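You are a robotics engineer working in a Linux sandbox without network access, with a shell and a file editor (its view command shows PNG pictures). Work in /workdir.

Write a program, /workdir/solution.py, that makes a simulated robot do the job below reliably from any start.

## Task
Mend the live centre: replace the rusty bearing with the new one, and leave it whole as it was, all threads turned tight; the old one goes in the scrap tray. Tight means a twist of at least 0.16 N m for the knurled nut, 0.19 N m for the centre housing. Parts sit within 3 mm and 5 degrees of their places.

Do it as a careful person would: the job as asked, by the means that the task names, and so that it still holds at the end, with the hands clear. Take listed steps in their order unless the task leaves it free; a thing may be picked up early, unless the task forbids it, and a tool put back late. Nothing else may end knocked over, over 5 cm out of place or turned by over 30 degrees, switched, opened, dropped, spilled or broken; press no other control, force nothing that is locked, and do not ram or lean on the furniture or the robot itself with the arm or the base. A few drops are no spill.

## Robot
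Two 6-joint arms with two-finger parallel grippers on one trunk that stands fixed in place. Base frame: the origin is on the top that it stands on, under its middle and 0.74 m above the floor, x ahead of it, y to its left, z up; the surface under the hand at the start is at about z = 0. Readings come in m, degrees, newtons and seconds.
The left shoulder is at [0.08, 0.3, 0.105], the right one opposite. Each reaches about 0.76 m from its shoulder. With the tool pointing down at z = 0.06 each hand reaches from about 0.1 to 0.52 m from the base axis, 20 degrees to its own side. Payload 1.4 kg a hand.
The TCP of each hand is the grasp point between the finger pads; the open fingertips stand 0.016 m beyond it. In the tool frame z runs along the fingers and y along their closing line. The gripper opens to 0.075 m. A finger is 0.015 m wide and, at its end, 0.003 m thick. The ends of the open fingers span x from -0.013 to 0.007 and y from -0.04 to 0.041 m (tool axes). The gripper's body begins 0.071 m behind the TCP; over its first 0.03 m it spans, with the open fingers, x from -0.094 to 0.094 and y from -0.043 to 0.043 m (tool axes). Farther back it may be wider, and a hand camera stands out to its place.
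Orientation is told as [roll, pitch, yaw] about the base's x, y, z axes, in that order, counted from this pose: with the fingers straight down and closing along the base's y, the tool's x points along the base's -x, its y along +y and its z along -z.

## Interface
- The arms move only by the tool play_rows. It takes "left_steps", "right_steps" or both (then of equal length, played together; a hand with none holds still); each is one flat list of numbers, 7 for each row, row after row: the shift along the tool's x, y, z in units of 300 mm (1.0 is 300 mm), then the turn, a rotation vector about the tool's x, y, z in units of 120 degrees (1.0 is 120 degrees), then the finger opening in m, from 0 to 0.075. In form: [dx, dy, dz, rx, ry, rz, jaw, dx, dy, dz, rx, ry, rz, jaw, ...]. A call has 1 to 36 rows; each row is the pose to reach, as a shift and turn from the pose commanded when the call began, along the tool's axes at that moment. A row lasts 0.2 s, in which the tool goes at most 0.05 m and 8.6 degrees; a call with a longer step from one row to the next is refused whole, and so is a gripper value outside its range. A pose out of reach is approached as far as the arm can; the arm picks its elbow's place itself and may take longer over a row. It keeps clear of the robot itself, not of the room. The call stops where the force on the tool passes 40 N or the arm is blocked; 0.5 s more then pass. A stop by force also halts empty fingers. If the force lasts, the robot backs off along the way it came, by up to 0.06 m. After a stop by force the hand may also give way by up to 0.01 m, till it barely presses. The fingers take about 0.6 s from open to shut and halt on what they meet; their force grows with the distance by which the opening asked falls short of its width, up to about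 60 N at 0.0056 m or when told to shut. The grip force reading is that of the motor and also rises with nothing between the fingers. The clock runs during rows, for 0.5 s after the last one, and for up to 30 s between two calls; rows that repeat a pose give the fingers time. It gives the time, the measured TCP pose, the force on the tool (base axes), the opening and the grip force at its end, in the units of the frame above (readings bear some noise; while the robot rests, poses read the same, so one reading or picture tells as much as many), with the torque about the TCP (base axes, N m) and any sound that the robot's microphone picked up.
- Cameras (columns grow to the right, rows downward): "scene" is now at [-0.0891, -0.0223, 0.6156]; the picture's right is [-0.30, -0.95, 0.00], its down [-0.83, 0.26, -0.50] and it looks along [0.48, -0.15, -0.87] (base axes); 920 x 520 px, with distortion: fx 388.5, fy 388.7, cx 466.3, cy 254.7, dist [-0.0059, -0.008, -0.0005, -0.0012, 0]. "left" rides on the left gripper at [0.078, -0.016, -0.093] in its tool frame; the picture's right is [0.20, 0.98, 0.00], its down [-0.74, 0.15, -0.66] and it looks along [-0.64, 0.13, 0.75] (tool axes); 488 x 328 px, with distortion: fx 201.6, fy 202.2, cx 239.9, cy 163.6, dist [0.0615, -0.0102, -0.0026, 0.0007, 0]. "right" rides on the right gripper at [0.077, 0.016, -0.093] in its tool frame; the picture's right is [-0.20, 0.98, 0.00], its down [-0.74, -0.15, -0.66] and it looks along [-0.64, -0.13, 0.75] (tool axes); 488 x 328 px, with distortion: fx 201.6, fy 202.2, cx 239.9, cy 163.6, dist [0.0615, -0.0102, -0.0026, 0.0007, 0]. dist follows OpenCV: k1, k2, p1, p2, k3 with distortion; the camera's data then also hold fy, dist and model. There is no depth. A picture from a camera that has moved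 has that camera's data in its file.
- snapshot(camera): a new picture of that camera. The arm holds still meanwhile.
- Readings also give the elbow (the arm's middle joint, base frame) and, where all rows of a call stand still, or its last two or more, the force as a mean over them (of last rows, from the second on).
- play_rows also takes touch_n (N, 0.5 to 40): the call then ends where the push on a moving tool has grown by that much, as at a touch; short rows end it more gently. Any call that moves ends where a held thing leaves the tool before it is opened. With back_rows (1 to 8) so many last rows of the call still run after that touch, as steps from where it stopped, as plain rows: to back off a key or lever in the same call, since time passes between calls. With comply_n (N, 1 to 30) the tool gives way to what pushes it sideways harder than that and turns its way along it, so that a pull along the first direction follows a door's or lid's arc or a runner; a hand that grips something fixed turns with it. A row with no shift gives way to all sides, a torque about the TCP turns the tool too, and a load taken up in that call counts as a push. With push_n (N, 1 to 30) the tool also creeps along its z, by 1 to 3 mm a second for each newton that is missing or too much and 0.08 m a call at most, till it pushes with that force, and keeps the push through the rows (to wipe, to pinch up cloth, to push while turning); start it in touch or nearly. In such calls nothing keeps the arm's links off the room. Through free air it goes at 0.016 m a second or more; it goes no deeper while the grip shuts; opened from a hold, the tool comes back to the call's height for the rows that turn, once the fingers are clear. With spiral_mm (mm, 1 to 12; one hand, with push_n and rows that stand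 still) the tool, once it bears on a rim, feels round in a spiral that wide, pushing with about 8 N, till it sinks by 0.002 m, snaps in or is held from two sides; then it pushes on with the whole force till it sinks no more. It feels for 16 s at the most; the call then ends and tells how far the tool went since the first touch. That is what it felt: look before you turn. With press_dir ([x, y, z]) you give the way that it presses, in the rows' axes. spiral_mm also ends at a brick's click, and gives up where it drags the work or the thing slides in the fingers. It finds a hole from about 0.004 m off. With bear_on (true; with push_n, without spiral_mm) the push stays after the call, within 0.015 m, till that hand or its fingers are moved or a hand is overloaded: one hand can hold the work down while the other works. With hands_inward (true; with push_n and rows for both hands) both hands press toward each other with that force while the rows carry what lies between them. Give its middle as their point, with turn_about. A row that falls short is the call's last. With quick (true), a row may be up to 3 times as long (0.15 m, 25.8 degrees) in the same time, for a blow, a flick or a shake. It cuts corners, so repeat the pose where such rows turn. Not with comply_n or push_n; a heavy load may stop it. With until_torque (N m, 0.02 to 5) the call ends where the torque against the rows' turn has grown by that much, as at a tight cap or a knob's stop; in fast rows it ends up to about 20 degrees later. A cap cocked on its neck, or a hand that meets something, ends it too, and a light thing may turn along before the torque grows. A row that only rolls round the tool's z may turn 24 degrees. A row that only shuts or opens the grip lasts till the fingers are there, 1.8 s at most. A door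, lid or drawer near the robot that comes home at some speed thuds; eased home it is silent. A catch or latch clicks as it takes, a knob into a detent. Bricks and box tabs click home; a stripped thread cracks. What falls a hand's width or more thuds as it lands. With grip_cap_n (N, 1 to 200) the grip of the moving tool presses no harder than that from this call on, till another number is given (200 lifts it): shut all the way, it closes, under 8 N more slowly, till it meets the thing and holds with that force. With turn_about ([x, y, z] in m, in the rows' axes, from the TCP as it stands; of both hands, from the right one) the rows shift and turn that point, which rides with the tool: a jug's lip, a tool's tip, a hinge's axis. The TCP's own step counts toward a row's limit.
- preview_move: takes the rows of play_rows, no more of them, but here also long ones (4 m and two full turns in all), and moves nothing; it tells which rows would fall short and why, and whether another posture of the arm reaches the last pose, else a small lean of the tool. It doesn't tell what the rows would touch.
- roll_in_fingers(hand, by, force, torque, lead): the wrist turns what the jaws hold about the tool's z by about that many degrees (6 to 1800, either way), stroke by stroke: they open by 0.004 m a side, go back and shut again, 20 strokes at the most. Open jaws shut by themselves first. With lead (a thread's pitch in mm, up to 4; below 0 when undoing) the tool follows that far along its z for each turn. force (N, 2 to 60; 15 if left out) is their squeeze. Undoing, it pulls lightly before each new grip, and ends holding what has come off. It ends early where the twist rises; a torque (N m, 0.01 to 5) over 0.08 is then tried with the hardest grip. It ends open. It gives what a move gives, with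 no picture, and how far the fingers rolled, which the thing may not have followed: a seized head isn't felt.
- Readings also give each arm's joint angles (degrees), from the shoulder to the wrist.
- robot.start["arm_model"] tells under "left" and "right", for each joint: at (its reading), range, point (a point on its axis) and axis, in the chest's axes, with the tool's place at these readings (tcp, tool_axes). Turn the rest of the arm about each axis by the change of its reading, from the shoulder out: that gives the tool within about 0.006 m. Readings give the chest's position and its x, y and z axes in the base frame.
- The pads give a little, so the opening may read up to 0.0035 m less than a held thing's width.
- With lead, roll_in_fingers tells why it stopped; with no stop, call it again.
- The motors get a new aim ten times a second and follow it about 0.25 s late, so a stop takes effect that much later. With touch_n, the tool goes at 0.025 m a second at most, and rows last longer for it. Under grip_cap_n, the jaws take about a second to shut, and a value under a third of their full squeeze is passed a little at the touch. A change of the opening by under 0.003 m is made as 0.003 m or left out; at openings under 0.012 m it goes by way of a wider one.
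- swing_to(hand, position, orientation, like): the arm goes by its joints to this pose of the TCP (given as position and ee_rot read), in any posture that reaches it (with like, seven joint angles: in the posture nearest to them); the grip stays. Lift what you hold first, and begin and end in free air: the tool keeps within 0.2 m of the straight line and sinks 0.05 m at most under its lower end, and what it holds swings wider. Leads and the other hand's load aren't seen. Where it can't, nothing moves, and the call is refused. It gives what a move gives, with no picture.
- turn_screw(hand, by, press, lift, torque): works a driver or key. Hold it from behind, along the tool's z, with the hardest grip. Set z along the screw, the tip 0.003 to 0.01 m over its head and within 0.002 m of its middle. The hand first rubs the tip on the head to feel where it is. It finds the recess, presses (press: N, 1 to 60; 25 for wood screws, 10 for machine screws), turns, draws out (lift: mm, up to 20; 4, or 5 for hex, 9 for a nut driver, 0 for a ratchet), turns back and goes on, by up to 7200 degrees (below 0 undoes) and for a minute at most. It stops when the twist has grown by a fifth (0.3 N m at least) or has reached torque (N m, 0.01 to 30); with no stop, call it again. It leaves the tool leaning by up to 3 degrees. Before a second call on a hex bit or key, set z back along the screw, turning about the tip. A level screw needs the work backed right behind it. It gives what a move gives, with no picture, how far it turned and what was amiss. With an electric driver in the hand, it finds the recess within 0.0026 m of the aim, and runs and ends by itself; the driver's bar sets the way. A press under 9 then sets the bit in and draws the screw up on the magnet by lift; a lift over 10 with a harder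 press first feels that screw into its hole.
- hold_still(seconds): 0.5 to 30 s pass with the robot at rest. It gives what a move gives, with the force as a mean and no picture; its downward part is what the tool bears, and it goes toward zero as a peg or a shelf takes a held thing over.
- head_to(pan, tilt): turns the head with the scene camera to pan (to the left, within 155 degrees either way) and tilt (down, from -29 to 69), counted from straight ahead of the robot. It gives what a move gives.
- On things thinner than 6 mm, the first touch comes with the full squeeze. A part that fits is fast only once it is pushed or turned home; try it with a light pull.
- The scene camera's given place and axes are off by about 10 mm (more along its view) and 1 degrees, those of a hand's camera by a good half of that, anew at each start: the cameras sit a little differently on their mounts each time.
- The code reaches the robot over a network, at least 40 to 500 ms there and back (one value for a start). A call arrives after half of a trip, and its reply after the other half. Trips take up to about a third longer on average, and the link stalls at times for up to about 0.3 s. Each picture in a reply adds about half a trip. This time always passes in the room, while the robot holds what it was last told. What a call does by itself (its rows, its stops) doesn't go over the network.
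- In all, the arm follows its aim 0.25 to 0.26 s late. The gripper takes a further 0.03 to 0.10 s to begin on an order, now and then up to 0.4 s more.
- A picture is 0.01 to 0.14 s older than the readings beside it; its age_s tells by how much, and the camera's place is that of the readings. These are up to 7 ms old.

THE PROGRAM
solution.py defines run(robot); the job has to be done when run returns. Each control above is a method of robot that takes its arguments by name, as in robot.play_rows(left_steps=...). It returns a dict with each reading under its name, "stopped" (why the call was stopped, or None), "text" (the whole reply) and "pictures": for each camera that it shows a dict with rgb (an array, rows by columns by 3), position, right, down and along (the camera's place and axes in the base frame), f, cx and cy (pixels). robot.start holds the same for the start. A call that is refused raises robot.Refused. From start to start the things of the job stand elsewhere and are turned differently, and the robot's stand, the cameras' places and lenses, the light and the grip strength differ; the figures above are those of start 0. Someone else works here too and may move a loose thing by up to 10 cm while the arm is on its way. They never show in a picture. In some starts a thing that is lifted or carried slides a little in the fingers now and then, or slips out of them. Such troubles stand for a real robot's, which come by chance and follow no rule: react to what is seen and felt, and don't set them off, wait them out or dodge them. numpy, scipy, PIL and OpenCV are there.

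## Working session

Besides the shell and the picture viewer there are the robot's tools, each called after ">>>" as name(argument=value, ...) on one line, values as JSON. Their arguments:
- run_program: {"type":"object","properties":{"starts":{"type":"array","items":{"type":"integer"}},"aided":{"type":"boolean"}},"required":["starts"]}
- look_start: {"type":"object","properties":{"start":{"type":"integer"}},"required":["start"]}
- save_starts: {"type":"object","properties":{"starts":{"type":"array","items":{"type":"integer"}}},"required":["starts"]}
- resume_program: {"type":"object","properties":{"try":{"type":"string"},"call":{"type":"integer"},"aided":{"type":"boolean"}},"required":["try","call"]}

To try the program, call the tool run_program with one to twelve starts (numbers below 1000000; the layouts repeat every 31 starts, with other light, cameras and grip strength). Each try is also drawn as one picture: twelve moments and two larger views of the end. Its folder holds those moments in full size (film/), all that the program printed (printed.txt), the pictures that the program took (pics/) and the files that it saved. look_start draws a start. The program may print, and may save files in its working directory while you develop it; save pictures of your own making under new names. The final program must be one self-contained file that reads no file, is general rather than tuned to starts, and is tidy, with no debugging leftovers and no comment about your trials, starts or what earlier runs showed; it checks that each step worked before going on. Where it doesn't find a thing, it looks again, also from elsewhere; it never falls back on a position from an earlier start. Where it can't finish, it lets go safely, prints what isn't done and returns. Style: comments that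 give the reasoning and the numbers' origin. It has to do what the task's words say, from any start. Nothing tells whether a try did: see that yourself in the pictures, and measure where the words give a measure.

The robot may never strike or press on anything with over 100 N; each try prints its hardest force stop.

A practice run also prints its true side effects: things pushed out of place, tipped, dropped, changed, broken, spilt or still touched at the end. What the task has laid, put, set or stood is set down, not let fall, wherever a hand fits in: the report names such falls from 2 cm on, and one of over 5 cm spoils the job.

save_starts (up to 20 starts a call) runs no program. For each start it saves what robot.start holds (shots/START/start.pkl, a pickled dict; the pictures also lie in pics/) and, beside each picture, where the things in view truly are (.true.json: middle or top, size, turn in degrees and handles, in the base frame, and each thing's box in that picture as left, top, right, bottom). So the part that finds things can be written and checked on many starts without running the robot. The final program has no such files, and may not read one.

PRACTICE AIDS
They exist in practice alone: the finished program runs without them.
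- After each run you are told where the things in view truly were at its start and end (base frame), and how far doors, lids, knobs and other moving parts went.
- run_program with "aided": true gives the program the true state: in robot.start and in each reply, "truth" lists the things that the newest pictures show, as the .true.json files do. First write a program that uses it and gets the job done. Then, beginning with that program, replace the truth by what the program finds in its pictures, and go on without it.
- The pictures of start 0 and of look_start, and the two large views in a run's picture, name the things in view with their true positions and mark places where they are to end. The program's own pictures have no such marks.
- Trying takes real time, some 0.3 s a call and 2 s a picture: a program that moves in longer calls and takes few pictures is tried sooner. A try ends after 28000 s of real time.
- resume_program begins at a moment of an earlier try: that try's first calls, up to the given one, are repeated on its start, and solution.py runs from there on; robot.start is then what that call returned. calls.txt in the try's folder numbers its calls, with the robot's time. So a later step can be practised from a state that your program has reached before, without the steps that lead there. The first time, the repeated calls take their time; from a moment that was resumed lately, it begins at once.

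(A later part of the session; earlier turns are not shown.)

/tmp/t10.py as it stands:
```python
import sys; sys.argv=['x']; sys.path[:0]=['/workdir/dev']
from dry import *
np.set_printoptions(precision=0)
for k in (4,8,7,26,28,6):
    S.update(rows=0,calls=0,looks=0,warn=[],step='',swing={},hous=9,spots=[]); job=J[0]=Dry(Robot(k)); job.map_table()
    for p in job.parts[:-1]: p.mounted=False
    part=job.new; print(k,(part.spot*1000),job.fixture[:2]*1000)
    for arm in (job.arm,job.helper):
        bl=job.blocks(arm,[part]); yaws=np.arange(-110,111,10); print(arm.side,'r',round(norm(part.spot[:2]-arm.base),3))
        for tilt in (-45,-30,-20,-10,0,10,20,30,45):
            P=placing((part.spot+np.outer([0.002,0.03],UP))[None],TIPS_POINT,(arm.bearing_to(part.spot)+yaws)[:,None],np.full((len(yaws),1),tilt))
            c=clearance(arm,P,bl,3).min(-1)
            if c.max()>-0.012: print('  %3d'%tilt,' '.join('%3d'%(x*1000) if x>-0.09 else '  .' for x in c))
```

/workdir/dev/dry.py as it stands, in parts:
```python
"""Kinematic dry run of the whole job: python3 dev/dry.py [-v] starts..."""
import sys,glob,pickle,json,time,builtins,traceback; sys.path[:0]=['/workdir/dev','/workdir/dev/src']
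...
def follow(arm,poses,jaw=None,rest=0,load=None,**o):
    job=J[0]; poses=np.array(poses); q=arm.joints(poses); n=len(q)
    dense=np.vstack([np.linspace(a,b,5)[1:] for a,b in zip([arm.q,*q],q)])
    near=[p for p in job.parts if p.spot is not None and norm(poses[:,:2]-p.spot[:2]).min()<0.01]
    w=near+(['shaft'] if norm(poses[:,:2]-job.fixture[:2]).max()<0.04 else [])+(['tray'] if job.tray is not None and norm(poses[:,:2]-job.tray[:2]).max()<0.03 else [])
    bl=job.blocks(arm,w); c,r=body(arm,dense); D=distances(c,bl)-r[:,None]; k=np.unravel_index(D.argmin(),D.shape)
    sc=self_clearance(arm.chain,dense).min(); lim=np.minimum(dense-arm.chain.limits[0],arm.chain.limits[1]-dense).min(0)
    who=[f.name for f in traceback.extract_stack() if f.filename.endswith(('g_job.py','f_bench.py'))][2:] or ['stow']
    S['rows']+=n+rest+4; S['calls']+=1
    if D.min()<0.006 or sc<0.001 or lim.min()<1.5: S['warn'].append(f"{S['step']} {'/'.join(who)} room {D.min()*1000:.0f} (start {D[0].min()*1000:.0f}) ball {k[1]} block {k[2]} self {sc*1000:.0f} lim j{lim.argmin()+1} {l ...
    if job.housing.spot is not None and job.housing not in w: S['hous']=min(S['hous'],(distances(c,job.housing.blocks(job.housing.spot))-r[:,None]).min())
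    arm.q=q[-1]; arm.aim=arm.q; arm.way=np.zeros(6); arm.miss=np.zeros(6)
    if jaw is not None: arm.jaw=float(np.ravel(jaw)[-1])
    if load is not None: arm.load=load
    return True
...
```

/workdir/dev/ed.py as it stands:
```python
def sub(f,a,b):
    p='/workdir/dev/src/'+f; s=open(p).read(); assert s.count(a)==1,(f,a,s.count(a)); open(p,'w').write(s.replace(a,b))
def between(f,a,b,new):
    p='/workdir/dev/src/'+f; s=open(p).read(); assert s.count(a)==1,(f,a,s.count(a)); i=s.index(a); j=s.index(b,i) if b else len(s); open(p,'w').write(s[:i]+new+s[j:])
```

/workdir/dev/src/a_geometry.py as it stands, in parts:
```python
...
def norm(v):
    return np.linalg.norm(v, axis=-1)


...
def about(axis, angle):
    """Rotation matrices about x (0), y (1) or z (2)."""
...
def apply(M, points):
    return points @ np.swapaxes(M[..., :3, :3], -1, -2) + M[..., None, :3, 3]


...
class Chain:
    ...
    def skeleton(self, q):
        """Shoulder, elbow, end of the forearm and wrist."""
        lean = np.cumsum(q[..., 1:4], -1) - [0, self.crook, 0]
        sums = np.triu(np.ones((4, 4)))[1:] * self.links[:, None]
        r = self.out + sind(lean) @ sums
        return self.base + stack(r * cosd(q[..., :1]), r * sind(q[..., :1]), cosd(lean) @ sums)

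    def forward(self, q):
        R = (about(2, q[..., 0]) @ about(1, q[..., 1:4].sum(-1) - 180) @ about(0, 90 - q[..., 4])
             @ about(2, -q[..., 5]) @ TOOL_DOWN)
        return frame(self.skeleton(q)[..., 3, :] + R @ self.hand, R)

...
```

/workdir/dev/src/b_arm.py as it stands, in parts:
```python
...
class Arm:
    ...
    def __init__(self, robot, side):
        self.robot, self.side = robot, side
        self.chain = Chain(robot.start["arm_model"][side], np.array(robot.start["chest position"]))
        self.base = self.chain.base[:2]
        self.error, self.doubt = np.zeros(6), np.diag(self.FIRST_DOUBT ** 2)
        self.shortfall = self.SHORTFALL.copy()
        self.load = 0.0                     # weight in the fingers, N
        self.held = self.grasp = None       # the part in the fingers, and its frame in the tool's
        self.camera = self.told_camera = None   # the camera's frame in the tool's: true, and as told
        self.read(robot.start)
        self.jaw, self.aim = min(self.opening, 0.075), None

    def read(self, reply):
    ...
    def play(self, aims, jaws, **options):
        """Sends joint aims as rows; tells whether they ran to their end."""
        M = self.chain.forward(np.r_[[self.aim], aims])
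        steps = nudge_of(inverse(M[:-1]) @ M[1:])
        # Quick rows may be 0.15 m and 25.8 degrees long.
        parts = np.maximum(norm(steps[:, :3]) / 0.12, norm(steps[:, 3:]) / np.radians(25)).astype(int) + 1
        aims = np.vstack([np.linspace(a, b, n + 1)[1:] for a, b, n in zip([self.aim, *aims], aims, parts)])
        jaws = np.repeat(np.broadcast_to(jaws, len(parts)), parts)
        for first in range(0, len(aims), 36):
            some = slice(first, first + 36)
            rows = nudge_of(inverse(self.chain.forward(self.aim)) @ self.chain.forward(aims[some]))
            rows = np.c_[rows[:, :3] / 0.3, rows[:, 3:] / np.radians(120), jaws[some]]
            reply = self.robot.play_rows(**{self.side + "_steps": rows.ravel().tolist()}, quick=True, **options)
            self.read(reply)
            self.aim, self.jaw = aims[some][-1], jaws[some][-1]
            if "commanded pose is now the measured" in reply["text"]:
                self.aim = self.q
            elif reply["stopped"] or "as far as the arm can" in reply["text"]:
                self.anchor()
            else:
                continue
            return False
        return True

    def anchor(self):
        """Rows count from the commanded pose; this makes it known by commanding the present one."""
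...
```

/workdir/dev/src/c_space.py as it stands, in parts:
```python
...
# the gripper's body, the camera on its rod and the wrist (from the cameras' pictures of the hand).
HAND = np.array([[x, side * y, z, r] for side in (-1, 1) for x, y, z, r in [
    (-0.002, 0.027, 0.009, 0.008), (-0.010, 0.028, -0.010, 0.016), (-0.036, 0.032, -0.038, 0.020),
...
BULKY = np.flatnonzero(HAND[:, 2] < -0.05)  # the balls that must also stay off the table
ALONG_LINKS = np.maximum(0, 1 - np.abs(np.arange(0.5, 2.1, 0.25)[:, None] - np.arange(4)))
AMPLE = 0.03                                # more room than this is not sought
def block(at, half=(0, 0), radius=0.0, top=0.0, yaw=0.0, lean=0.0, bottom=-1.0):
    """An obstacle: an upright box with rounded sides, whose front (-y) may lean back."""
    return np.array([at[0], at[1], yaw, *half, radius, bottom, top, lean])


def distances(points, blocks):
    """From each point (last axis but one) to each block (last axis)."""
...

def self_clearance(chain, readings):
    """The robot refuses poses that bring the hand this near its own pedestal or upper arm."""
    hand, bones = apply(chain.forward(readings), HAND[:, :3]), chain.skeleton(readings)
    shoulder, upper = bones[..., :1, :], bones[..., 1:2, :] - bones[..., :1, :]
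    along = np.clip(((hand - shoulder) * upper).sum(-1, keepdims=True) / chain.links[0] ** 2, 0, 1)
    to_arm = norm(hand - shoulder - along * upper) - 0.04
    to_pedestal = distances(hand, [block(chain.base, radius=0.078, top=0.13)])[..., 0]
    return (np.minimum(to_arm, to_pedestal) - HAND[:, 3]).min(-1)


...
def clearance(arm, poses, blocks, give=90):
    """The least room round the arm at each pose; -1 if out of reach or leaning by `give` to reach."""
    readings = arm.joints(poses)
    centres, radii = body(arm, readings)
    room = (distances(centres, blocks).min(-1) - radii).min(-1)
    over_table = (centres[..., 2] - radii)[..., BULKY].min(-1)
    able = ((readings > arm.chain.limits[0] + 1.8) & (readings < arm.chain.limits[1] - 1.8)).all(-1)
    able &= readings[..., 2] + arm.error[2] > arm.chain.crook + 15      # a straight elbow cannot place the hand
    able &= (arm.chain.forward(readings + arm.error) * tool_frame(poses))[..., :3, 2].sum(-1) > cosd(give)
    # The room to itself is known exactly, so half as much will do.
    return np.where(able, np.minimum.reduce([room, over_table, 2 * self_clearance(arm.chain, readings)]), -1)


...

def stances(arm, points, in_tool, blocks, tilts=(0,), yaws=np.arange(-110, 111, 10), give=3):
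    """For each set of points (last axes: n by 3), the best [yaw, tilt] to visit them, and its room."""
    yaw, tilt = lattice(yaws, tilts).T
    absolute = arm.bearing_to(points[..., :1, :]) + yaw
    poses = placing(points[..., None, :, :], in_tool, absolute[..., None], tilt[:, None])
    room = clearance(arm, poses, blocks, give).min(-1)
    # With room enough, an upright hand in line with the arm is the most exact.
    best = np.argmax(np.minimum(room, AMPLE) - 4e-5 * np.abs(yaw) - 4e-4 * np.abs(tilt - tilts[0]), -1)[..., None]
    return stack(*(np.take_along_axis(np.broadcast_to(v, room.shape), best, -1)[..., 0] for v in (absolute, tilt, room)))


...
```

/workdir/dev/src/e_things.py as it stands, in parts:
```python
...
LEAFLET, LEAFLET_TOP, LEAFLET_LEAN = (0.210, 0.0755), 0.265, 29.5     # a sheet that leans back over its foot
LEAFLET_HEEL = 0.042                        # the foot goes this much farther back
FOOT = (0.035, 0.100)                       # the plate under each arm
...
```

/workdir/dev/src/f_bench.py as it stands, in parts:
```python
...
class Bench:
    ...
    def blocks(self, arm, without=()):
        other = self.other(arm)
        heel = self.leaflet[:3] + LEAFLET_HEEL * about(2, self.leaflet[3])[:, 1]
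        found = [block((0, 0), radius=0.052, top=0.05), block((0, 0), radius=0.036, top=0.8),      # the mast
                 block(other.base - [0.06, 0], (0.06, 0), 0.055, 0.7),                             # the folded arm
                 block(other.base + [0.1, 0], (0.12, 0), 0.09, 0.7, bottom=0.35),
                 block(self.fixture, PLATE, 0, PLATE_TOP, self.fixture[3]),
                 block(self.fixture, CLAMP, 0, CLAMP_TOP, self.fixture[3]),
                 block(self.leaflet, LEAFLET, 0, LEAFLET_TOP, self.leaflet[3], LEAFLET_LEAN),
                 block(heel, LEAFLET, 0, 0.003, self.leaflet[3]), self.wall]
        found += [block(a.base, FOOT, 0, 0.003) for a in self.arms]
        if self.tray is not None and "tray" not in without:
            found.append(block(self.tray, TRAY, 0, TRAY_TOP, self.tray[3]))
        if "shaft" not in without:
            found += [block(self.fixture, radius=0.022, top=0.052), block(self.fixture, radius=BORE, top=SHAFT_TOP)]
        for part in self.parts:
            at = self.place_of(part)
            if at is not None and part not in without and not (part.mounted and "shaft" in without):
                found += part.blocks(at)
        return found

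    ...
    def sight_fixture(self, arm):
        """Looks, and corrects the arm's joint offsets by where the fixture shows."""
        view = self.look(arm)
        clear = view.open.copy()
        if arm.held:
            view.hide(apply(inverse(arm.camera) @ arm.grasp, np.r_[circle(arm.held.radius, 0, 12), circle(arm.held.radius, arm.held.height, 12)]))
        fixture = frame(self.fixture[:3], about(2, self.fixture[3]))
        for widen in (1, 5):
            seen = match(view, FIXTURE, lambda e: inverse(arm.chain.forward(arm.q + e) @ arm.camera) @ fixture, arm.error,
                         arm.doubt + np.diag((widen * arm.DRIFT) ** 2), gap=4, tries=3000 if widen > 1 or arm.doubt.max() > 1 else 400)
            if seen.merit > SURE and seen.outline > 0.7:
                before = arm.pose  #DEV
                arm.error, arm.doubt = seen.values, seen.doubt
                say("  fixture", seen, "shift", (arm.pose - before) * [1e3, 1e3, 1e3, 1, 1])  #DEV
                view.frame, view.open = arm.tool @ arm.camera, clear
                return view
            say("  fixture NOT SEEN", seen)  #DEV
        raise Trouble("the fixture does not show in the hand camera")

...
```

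```bash
cd /workdir; python3 - <<'E'
import sys; sys.path.insert(0,'dev')
from ed import *
between('c_space.py','HAND = np.array(','ALONG_LINKS =','''# This is the right hand; the left one is its mirror image.
HAND = np.array([[x, side * y, z, r] for side in (-1, 1) for x, y, z, r in [
    (-0.002, 0.026, 0.010, 0.006), (-0.010, 0.026, -0.010, 0.015), (-0.036, 0.032, -0.038, 0.020),
    (-0.008, 0.038, -0.052, 0.020), (-0.072, 0.035, -0.056, 0.021), (-0.068, 0.016, -0.088, 0.027),
    (-0.016, 0.018, -0.080, 0.026)]]
    + [[-0.044, 0, -0.125, 0.032], [-0.044, 0, -0.170, 0.036], [0.086, 0.016, -0.103, 0.018], [0.04, 0.008, -0.112, 0.012]])
BULKY = np.flatnonzero(HAND[:, 2] < -0.05)  # the balls that must also stay off the table
''')
between('c_space.py','def self_clearance(','    if arm.held:','''def hand_balls(arm):
    return HAND * [1, -np.sign(arm.base[1]), 1, 1]


def self_clearance(arm, readings):
    """The robot refuses poses that bring the hand this near its pedestal, shoulder or upper arm."""
    chain, balls = arm.chain, hand_balls(arm)[:-1]      # the camera's thin rod does not count
    hand, bones = apply(chain.forward(readings), balls[:, :3]), chain.skeleton(readings)
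    hand_off, upper = hand - bones[..., :1, :], bones[..., 1:2, :] - bones[..., :1, :]
    along = np.clip((hand_off * upper).sum(-1, keepdims=True) / chain.links[0] ** 2, 0, 1)
    to_pedestal = distances(hand, [block(chain.base, radius=0.072, top=0.07)])[..., 0]
    nearest = np.minimum.reduce([to_pedestal, norm(hand_off) - 0.053, norm(hand_off - along * upper) - 0.032])
    return (nearest - balls[:, 3]).min(-1) - arm.berth


def body(arm, readings):
    """The centres and radii of the balls that cover the arm and what it holds."""
    q, balls = readings + arm.error, hand_balls(arm)
''')
sub('c_space.py','2 * self_clearance(arm.chain, readings)','self_clearance(arm, readings)')
sub('c_space.py','''    # The room to itself is known exactly, so half as much will do.
''','')
sub('b_arm.py','''        self.load = 0.0  ''','''        self.berth = 0.0                    # more room to its own body, once the robot has asked for it
        self.load = 0.0  ''')
sub('b_arm.py','''                self.anchor()
            else:
''','''                self.berth += 0.004 * ("robot's body" in reply["text"])
                self.anchor()
            else:
''')
sub('f_bench.py','''        heel = self.leaflet[:3] + LEAFLET_HEEL * about(2, self.leaflet[3])[:, 1]
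''','')
sub('f_bench.py','''                 block(self.leaflet, LEAFLET, 0, LEAFLET_TOP, self.leaflet[3], LEAFLET_LEAN),
                 block(heel, LEAFLET, 0, 0.003, self.leaflet[3]), self.wall]
        found += [block(a.base, FOOT, 0, 0.003) for a in self.arms]
''','''                 block(self.leaflet, LEAFLET, 0, LEAFLET_TOP, self.leaflet[3], LEAFLET_LEAN), self.wall]
''')
sub('c_space.py','yaws=np.arange(-110, 111, 10), give=3)','yaws=np.arange(-110, 111, 5), give=3)')
s=open('dev/dry.py').read().replace('self_clearance(arm.chain,dense)','self_clearance(arm,dense)'); open('dev/dry.py','w').write(s)
E
sed -i 's/for k in (4,8,7,26,28,6)/for k in (4,8,7)/' /tmp/t10.py; python3 /tmp/t10.py
```

```text
4 [  30. -180.   -0.] [ 213. -155.]
right r 0.124
  -30 -31 -10   2   7   1   2   7   7 -10 -37 -40 -40 -33  -6   7   7   7   7   7   7   2  -6 -13
  -20 -12  -7  -1   6  14  18  24   7 -14 -36 -40 -40 -32 -10   1   5  10  17  14   6  -1  -7 -12
  -10 -10  -8  -4   0   6  13  20   4  -9 -21 -28 -27 -24 -22 -16  -7   3  13   6   0  -4  -8 -10
    0  -7  -7  -6  -3   0   4  10  14   0 -14 -29 -43 -49 -42 -29 -14   1   4   0  -3  -6  -7  -7
   10  -8  -4  -6  -7  -6  -3   1   6   0 -18 -36 -54 -65 -49 -30 -12   1  -3  -6  -7  -6  -4  -8
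   20   .  -2  -5  -8  -9  -9  -7  -3  -2 -14 -31 -45 -49 -39 -24  -6  -7  -9  -9  -8  -5  -2   .
   30   .   .   .  -8 -12 -15 -15 -13 -12 -18 -23 -32 -35 -29 -18 -14 -15 -15 -12  -8   .   .   .
left r 0.481
  -30 -28 -34   .   .   .   .   .   .   .   .   .   .   .   .   .   .   .   .   .   .   .   4   7
  -20 -40 -40 -40   .   .   .   .   .   .   .   .   .   .   .   .   .   .   .   .   .   1  10  17
  -10 -40 -40 -40   .   .   .   .   .   .   .   .   .   .   .   .   .   .   .   .   . -23 -13  -4
   30   .   . -35 -26 -18 -10  -7 -10 -13 -16 -20 -27 -32 -36 -40 -40 -40 -40 -40 -40 -40   .   .
   45   .   .   . -16  -3   5   6   6   2  -7 -17 -27 -38 -40 -40 -40 -40 -40 -40 -40   .   .   .
8 [137. 230.  -0.] [191.  90.]
left r 0.104
  -30 -22 -20 -14  -5   1  -5 -11  -9 -16 -12 -11  -4  -2   0   7   7   7   6   3  -5 -14 -20 -22
  -20 -24 -22 -19 -11  -3   0  -6 -23 -27 -15 -14 -11  -6   0   8  13   9   4  -3 -11 -19 -22 -24
  -10 -24 -24 -22 -18 -11  -4  -7 -19 -28 -35 -37 -32 -24 -13  -2   9   2  -4 -11 -18 -22 -24 -24
    0 -22 -24 -25 -23 -19 -14  -7 -20 -34 -47 -54 -48 -35 -21  -6  -1  -7 -14 -19 -23 -25 -24 -22
   10 -23 -23 -26 -26 -25 -22 -17 -13 -27 -40 -47 -43 -31 -17  -5 -12 -17 -22 -25 -26 -26 -23 -23
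right r 0.536
  -30  -2   .   .   .   .   .   .   .   .   .   .   .   .   .   .   .   .   .   .   .   .   . -40
   30   .   .   .   . -40 -40 -40 -32 -21 -10 -13 -15 -14 -11  -8  -8   0   6   0   .   .   .   .
   45   .   .   .   . -40 -40 -29 -13  -7  -5  -2   1   6  -4 -18 -18 -12  -2   6   .   .   .   .
7 [ 145. -199.    0.] [ 213. -156.]
right r 0.132
  -30  -6   0  -3 -12 -20 -20 -21 -21 -21 -21 -21 -21 -21 -21 -20 -16  -6  -4  -4  -3  -3   1  -6
  -20  -4   0  -1  -8 -12 -17 -20 -21 -21 -31 -26 -21 -21 -20 -14 -13  -8  -1   0   0   1   0  -4
  -10  -2   0   2  -1  -9 -14 -15 -20 -27 -22 -27 -24 -18 -16 -12  -5  -4   0   2   2   2   0  -2
    0   0   1   1  -1  -6  -7 -19 -21 -22 -16 -25 -37 -42 -37 -25 -10   1   4   2   2   1   1   0
   10  -1   2   1   0   0  -8 -15 -11  -3 -16 -35 -54 -65 -48 -29 -10   3   4   1   0   1   2  -1
   20   .   2   2   0  -1  -2  -1   3   0 -14 -33 -50 -56 -43 -24  -6   0  -1  -1   0   2   2   .
   30   .   .   2   0  -4  -7  -7  -5  -5 -18 -27 -38 -42 -34 -19 -13  -7  -7  -4   0   1   .   .
left r 0.506
   10   .   .   .   .   .   .   .   .  -8 -11 -10   .   3   2   2   .   .   .   .   .   .   .   .
   20   .   .   .   . -12  -1  12  12   6   2   0   2   4   2   2   0  -5  -8 -12   .   .   .   .
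   30   .   .   .   2   0   6   8   5   0  -2  -2   0   3   2   1  -3 -14 -25 -34 -40   .   .   .
   45   .   .   . -18 -24 -22 -13 -12 -16 -16 -11  -3   2   2   1  -6 -16 -19 -38 -40   .   .   .
```

```bash
cd /workdir; ls; wc -l dev/src/*.py dev/hook.py; cat dev/src/a_geometry.py dev/src/b_arm.py
```

```text
dev
pics
runs
shots
solution.py
start0
  146 dev/src/a_geometry.py
  161 dev/src/b_arm.py
  131 dev/src/c_space.py
  236 dev/src/d_vision.py
  144 dev/src/e_things.py
  298 dev/src/f_bench.py
  407 dev/src/g_job.py
   64 dev/hook.py
 1587 total
"""Mend the live centre: strip it down to the rusty bearing, swap that, and build it up again.

The head camera lays out the table.  One arm does the job, steered by its hand camera: each look
at the fixture corrects the arm's joint offsets, and each loose part is looked at before it is
taken.  Lengths are in m, angles in degrees, unless a comment says otherwise.  A "pose" is
[x, y, z, yaw, tilt] of the TCP; a positive tilt leans the fingers away from the hand camera.
"""
from dataclasses import dataclass

import cv2
import numpy as np
from scipy.spatial.transform import Rotation

UP = np.array([0.0, 0.0, 1.0])
TOOL_DOWN = np.diag([-1.0, 1.0, -1.0])      # the tool's axes where ee_rot reads zero
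RANDOM = np.random.default_rng(0)


class Trouble(Exception):
    """A step did not work out."""


# ---------------------------------------------------------------- geometry

def sind(a):
    return np.sin(np.radians(a))


def cosd(a):
    return np.cos(np.radians(a))


def atand(y, x):
    return np.degrees(np.arctan2(y, x))


def wrap(a):
    return (a + 180) % 360 - 180


def norm(v):
    return np.linalg.norm(v, axis=-1)


def stack(*columns):
    return np.stack(np.broadcast_arrays(*columns), -1).astype(float)


def lattice(*axes):
    """All combinations of the given values, one to a row."""
    return stack(*np.meshgrid(*axes, indexing="ij")).reshape(-1, len(axes))


def about(axis, angle):
    """Rotation matrices about x (0), y (1) or z (2)."""
    i, j = (axis + 1) % 3, (axis + 2) % 3
    R = np.zeros(np.shape(angle) + (3, 3))
    R[..., axis, axis] = 1
    R[..., i, i] = R[..., j, j] = cosd(angle)
    R[..., j, i] = sind(angle)
    R[..., i, j] = -sind(angle)
    return R


def frame(p, R=np.eye(3)):
    M = np.zeros(np.broadcast_shapes(np.shape(p)[:-1], R.shape[:-2]) + (4, 4))
    M[..., :3, :3], M[..., :3, 3], M[..., 3, 3] = R, p, 1
    return M


def inverse(M):
    return np.linalg.inv(M)


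def apply(M, points):
    return points @ np.swapaxes(M[..., :3, :3], -1, -2) + M[..., None, :3, 3]


def nudge(x):
    """The frame of a shift and a rotation vector (radians)."""
    return frame(x[..., :3], Rotation.from_rotvec(x[..., 3:]).as_matrix())


def nudge_of(M):
    return np.concatenate([M[..., :3, 3], Rotation.from_matrix(M[..., :3, :3]).as_rotvec()], -1)


def tool_frame(pose):
    return frame(pose[..., :3], about(2, pose[..., 3]) @ about(1, -pose[..., 4]) @ TOOL_DOWN)


def moved(pose, by=(0, 0, 0), yaw=0):
    return pose + np.r_[by, yaw, 0]


class Chain:
    """Closed-form kinematics of one arm, from robot.start["arm_model"].

    Joints 2 to 4 bend in the upright plane that joint 1 turns; 5 and 6 cross in the wrist.
    The left arm's angles are mirrored so that one set of formulas serves both.
    """
    REAL = [0, 1, 3, 4, 5, 6]               # the third of the seven readings is no joint
    MIDDLE = np.array([0, 0, 0, 0, 90, 0])

    def __init__(self, model, chest):
        points = np.array(model["point"])[self.REAL] + chest
        axes = np.array(model["axis"])[self.REAL]
        self.sign = np.where([1, 0, 0, 0, 1, 1], axes[0, 2], 1)
        self.limits = np.sort(self.mirror(np.array(model["range"])[self.REAL].T), 0)
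        wrist = points[5] + axes[5] * ((points[4] - points[5]) @ axes[5])
        self.base = np.r_[points[0, :2], points[1, 2]]
        self.out = norm(points[1] - self.base)
        self.links = norm(np.diff([*points[1:4], wrist], axis=0))
        at = self.mirror(np.array(model["at"])[self.REAL])
        forearm = points[3] - points[2]
        self.crook = at[1] + at[2] - atand(norm(forearm[:2]), forearm[2])
        self.hand = np.array(model["tool_axes"]) @ (np.array(model["tcp"]) + chest - wrist)

    def mirror(self, q):
        return (q - self.MIDDLE) * self.sign + self.MIDDLE

    def skeleton(self, q):
        """Shoulder, elbow, end of the forearm and wrist."""
        lean = np.cumsum(q[..., 1:4], -1) - [0, self.crook, 0]
        sums = np.triu(np.ones((4, 4)))[1:] * self.links[:, None]
        r = self.out + sind(lean) @ sums
        return self.base + stack(r * cosd(q[..., :1]), r * sind(q[..., :1]), cosd(lean) @ sums)

    def forward(self, q):
        R = (about(2, q[..., 0]) @ about(1, q[..., 1:4].sum(-1) - 180) @ about(0, 90 - q[..., 4])
             @ about(2, -q[..., 5]) @ TOOL_DOWN)
        return frame(self.skeleton(q)[..., 3, :] + R @ self.hand, R)

    def joints(self, M):
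        """The elbow-up angles for these tool frames; a stretched arm where they are too far."""
        upper, fore, last = self.links
        wrist = M[..., :3, 3] - M[..., :3, :3] @ self.hand - self.base
        turn = atand(wrist[..., 1], wrist[..., 0])
        R = about(2, -turn) @ M[..., :3, :3] @ TOOL_DOWN
        lean = 180 + atand(R[..., 0, 2], R[..., 2, 2])
        r = norm(wrist[..., :2]) - self.out - last * sind(lean)
        z = wrist[..., 2] - last * cosd(lean)
        bend = np.degrees(np.arccos(np.clip((r * r + z * z - upper ** 2 - fore ** 2) / (2 * upper * fore), -1, 1)))
        shoulder = atand(r, z) - atand(fore * sind(bend), upper + fore * cosd(bend))
        return stack(turn, shoulder, bend + self.crook, lean - shoulder - bend - self.crook,
                     90 + np.degrees(np.arcsin(R[..., 1, 2])), -atand(R[..., 1, 0], R[..., 1, 1]))
from a_geometry import *


# ---------------------------------------------------------------- one arm

class Arm:
    """Moves one arm along poses, making up for its soft joints.

    The joints truly stand `error` off their readings.  Each look at the fixture improves that
    estimate, as in a Kalman filter with the covariance `doubt`.
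    """
    # A joint gives way by its torque over STIFFNESS (N m / rad), and friction leaves it short of
    # its aim by SHORTFALL (going up, going down).  Both are ratios of aims to readings.
    STIFFNESS = np.array([80, 80, 80, 10, 10, 10.0])
    SHORTFALL = np.array([[0.4, 1.0, 0.9, 1.1, 0.85, 0.9], [-0.4, -1.2, -1.0, -1.1, -0.85, -0.9]])
    FIRST_DOUBT = np.array([1.5, 1.5, 1.5, 2.5, 2.5, 2.5])      # "2 to 6 degrees" in all
    DRIFT = np.array([0.15, 0.2, 0.2, 0.35, 0.35, 0.6])        # backlash between looks
    SHY = np.array([[1.0], [-1.0]])         # an aim right at a joint's end counts as out of reach

    def __init__(self, robot, side):
        self.robot, self.side = robot, side
        self.chain = Chain(robot.start["arm_model"][side], np.array(robot.start["chest position"]))
        self.base = self.chain.base[:2]
        self.error, self.doubt = np.zeros(6), np.diag(self.FIRST_DOUBT ** 2)
        self.shortfall = self.SHORTFALL.copy()
        self.berth = 0.0                    # more room to its own body, once the robot has asked for it
        self.load = 0.0                     # weight in the fingers, N
        self.held = self.grasp = None       # the part in the fingers, and its frame in the tool's
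        self.camera = self.told_camera = None   # the camera's frame in the tool's: true, and as told
        self.read(robot.start)
        self.jaw, self.aim = min(self.opening, 0.075), None

    def read(self, reply):
        def reading(name):
            return np.array(reply[f"{self.side}_{name}"], float)
        R = Rotation.from_euler("xyz", reading("ee_rot"), degrees=True).as_matrix() @ TOOL_DOWN
        # The angles and the pose are rounded separately, so their mean is finer than either.
        self.q = (self.chain.mirror(reading("joint angles")[Chain.REAL])
                  + self.chain.joints(frame(reading("position"), R))) / 2
        self.opening, self.squeeze = float(reading("opening")), float(reading("grip_force"))
        self.force, self.twist = reading("contact_force"), abs(reading("ft_torque")[2])

    @property
    def tool(self):
        return self.chain.forward(self.q + self.error)

    @property
    def pose(self):
        M = self.tool
        return np.r_[M[:3, 3], atand(-M[0, 1], M[1, 1]), atand(-M[2, 0], -M[2, 2])]

    def bearing_to(self, point):
        return atand(point[..., 1] - self.base[1], point[..., 0] - self.base[0])

    def joints(self, poses):
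        """The readings at these poses.  Up high joint 4 runs out, and the tool leans outward as it must."""
        M = tool_frame(poses)
        for _ in range(6):
            q = self.chain.joints(M) - self.error
            excess = np.clip(q[..., 3] - self.chain.limits[1, 3] + 2.5, 0, 25)
            if excess.max() < 0.3:
                break
            M[..., :3, :3] = about(2, q[..., 0]) @ about(1, -excess) @ about(2, -q[..., 0]) @ M[..., :3, :3]
        return q

    def sag(self, q, load):
        z = self.chain.forward(q + np.r_[np.zeros((1, 6)), 0.01 * np.eye(6)])[:, 2, 3]
        return np.degrees(load * (z[1:] - z[0]) / np.radians(0.01) / self.STIFFNESS)

    def play(self, aims, jaws, **options):
        """Sends joint aims as rows; tells whether they ran to their end."""
        M = self.chain.forward(np.r_[[self.aim], aims])
        steps = nudge_of(inverse(M[:-1]) @ M[1:])
        # Quick rows may be 0.15 m and 25.8 degrees long.
        parts = np.maximum(norm(steps[:, :3]) / 0.12, norm(steps[:, 3:]) / np.radians(25)).astype(int) + 1
        aims = np.vstack([np.linspace(a, b, n + 1)[1:] for a, b, n in zip([self.aim, *aims], aims, parts)])
        jaws = np.repeat(np.broadcast_to(jaws, len(parts)), parts)
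        for first in range(0, len(aims), 36):
            some = slice(first, first + 36)
            rows = nudge_of(inverse(self.chain.forward(self.aim)) @ self.chain.forward(aims[some]))
            rows = np.c_[rows[:, :3] / 0.3, rows[:, 3:] / np.radians(120), jaws[some]]
            reply = self.robot.play_rows(**{self.side + "_steps": rows.ravel().tolist()}, quick=True, **options)
            self.read(reply)
            self.aim, self.jaw = aims[some][-1], jaws[some][-1]
            if "commanded pose is now the measured" in reply["text"]:
                self.aim = self.q
            elif reply["stopped"] or "as far as the arm can" in reply["text"]:
                self.berth += 0.004 * ("robot's body" in reply["text"])
                self.anchor()
            else:
                continue
            return False
        return True

    def anchor(self):
        """Rows count from the commanded pose; this makes it known by commanding the present one."""
        self.aim = np.clip(self.q + self.sag(self.q, self.load), *self.chain.limits + self.SHY)
        M, like = self.chain.forward(self.aim), np.zeros(7)
        like[Chain.REAL] = self.chain.mirror(self.aim)
        angles = Rotation.from_matrix(M[:3, :3] @ TOOL_DOWN).as_euler("xyz", degrees=True)
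        self.read(self.robot.swing_to(hand=self.side, position=M[:3, 3].tolist(),
                                      orientation=angles.tolist(), like=like.tolist()))

    def follow(self, poses, jaw=None, rest=0, load=None, **options):
        """One row to a pose, and `rest` more at the last; each joint is led by its shortfall."""
        def band(q, weight):                # friction grows with the load on shoulder and elbow
            return self.shortfall + np.outer([0.4, -0.4], np.abs(self.sag(q, weight)) * [0, 1, 1, 0, 0, 0])
        if self.aim is None:
            self.anchor()
        load = self.load if load is None else load
        lead = np.clip(self.aim - self.q - self.sag(self.q, self.load), *band(self.q, self.load)[::-1])
        goals, last, way, aims = self.joints(np.array(poses)), self.q.copy(), np.zeros(6), []
        for q in goals:
            going = np.abs(q - last) > 0.06
            way[going], last[going] = np.sign(q - last)[going], q[going]
            up, down = band(q, load)
            aims.append(q + np.select([way > 0, way < 0], [up, down], lead) + self.sag(q, load))
        self.load, self.way, self.miss = load, way, None
        aims = np.clip(aims, *self.chain.limits + self.SHY)
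        # The fingers move in rows of their own, which last until they are there.
        rows = [(self.aim, self.jaw)]
        for aim, opening in zip(aims, np.broadcast_to(self.jaw if jaw is None else jaw, len(aims))):
            rows += [(rows[-1][0], opening)] * int(abs(opening - rows[-1][1]) > 1e-4) + [(aim, opening)]
        done = self.play(*map(np.array, zip(*rows[1:], *rows[-1:] * rest)), **options)
        self.miss = goals[-1] - self.q
        return done

    def line(self, pose, step=0.02, **options):
        here = self.pose
        change = pose - here
        change[3] = wrap(change[3])
        n = int(max(norm(change[:3]) / step, norm(change[3:]) / 12)) + 1
        shares = np.r_[np.arange(1, n), [n - 0.25] * (n > 1), n] / n    # a short last row ends gently
        return self.follow(here + shares[:, None] * change, **options)

    def settle(self, pose, within=0.001, **options):
        """Goes to a pose in free air exactly, learning the joints' shortfall on the way."""
        for _ in range(3):
            if self.line(pose, rest=2, **options):
                for j in np.flatnonzero(self.way):
                    self.shortfall[int(self.way[j] < 0), j] += 0.5 * np.clip(self.miss[j], -0.6, 0.6)
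                self.shortfall = np.clip(self.shortfall, self.SHORTFALL - 0.7, self.SHORTFALL + 0.7)
            if norm(self.pose[:3] - pose[:3]) < within:
                break

    def touch_down(self, pose, beyond=0.014):
        """Lowers to a pose and on until something bears the hand; gives the height over the pose."""
        for depth in np.arange(0.005, beyond, 0.004):
            self.line(moved(pose, -depth * UP), step=0.008, rest=1)
            over = self.pose[2] - pose[2]
            if over + depth > 0.003:        # in free air the hand ends within 2 mm of its aim
                break
        say(f"  touch: over {over*1000:.1f} depth {depth*1000:.0f} side {(self.pose-pose)[:2]*1000}")  #DEV
        return over

    def grip(self, jaw, **options):
        """Stops pushing, then moves the fingers."""
        self.follow([self.pose] * 2, jaw=[self.jaw, jaw], **options)

    def has(self, part):
        return self.jaw == 0 and abs(self.opening + 0.0006 - part.width) < 0.0022   # the pads give 0.6 mm
```

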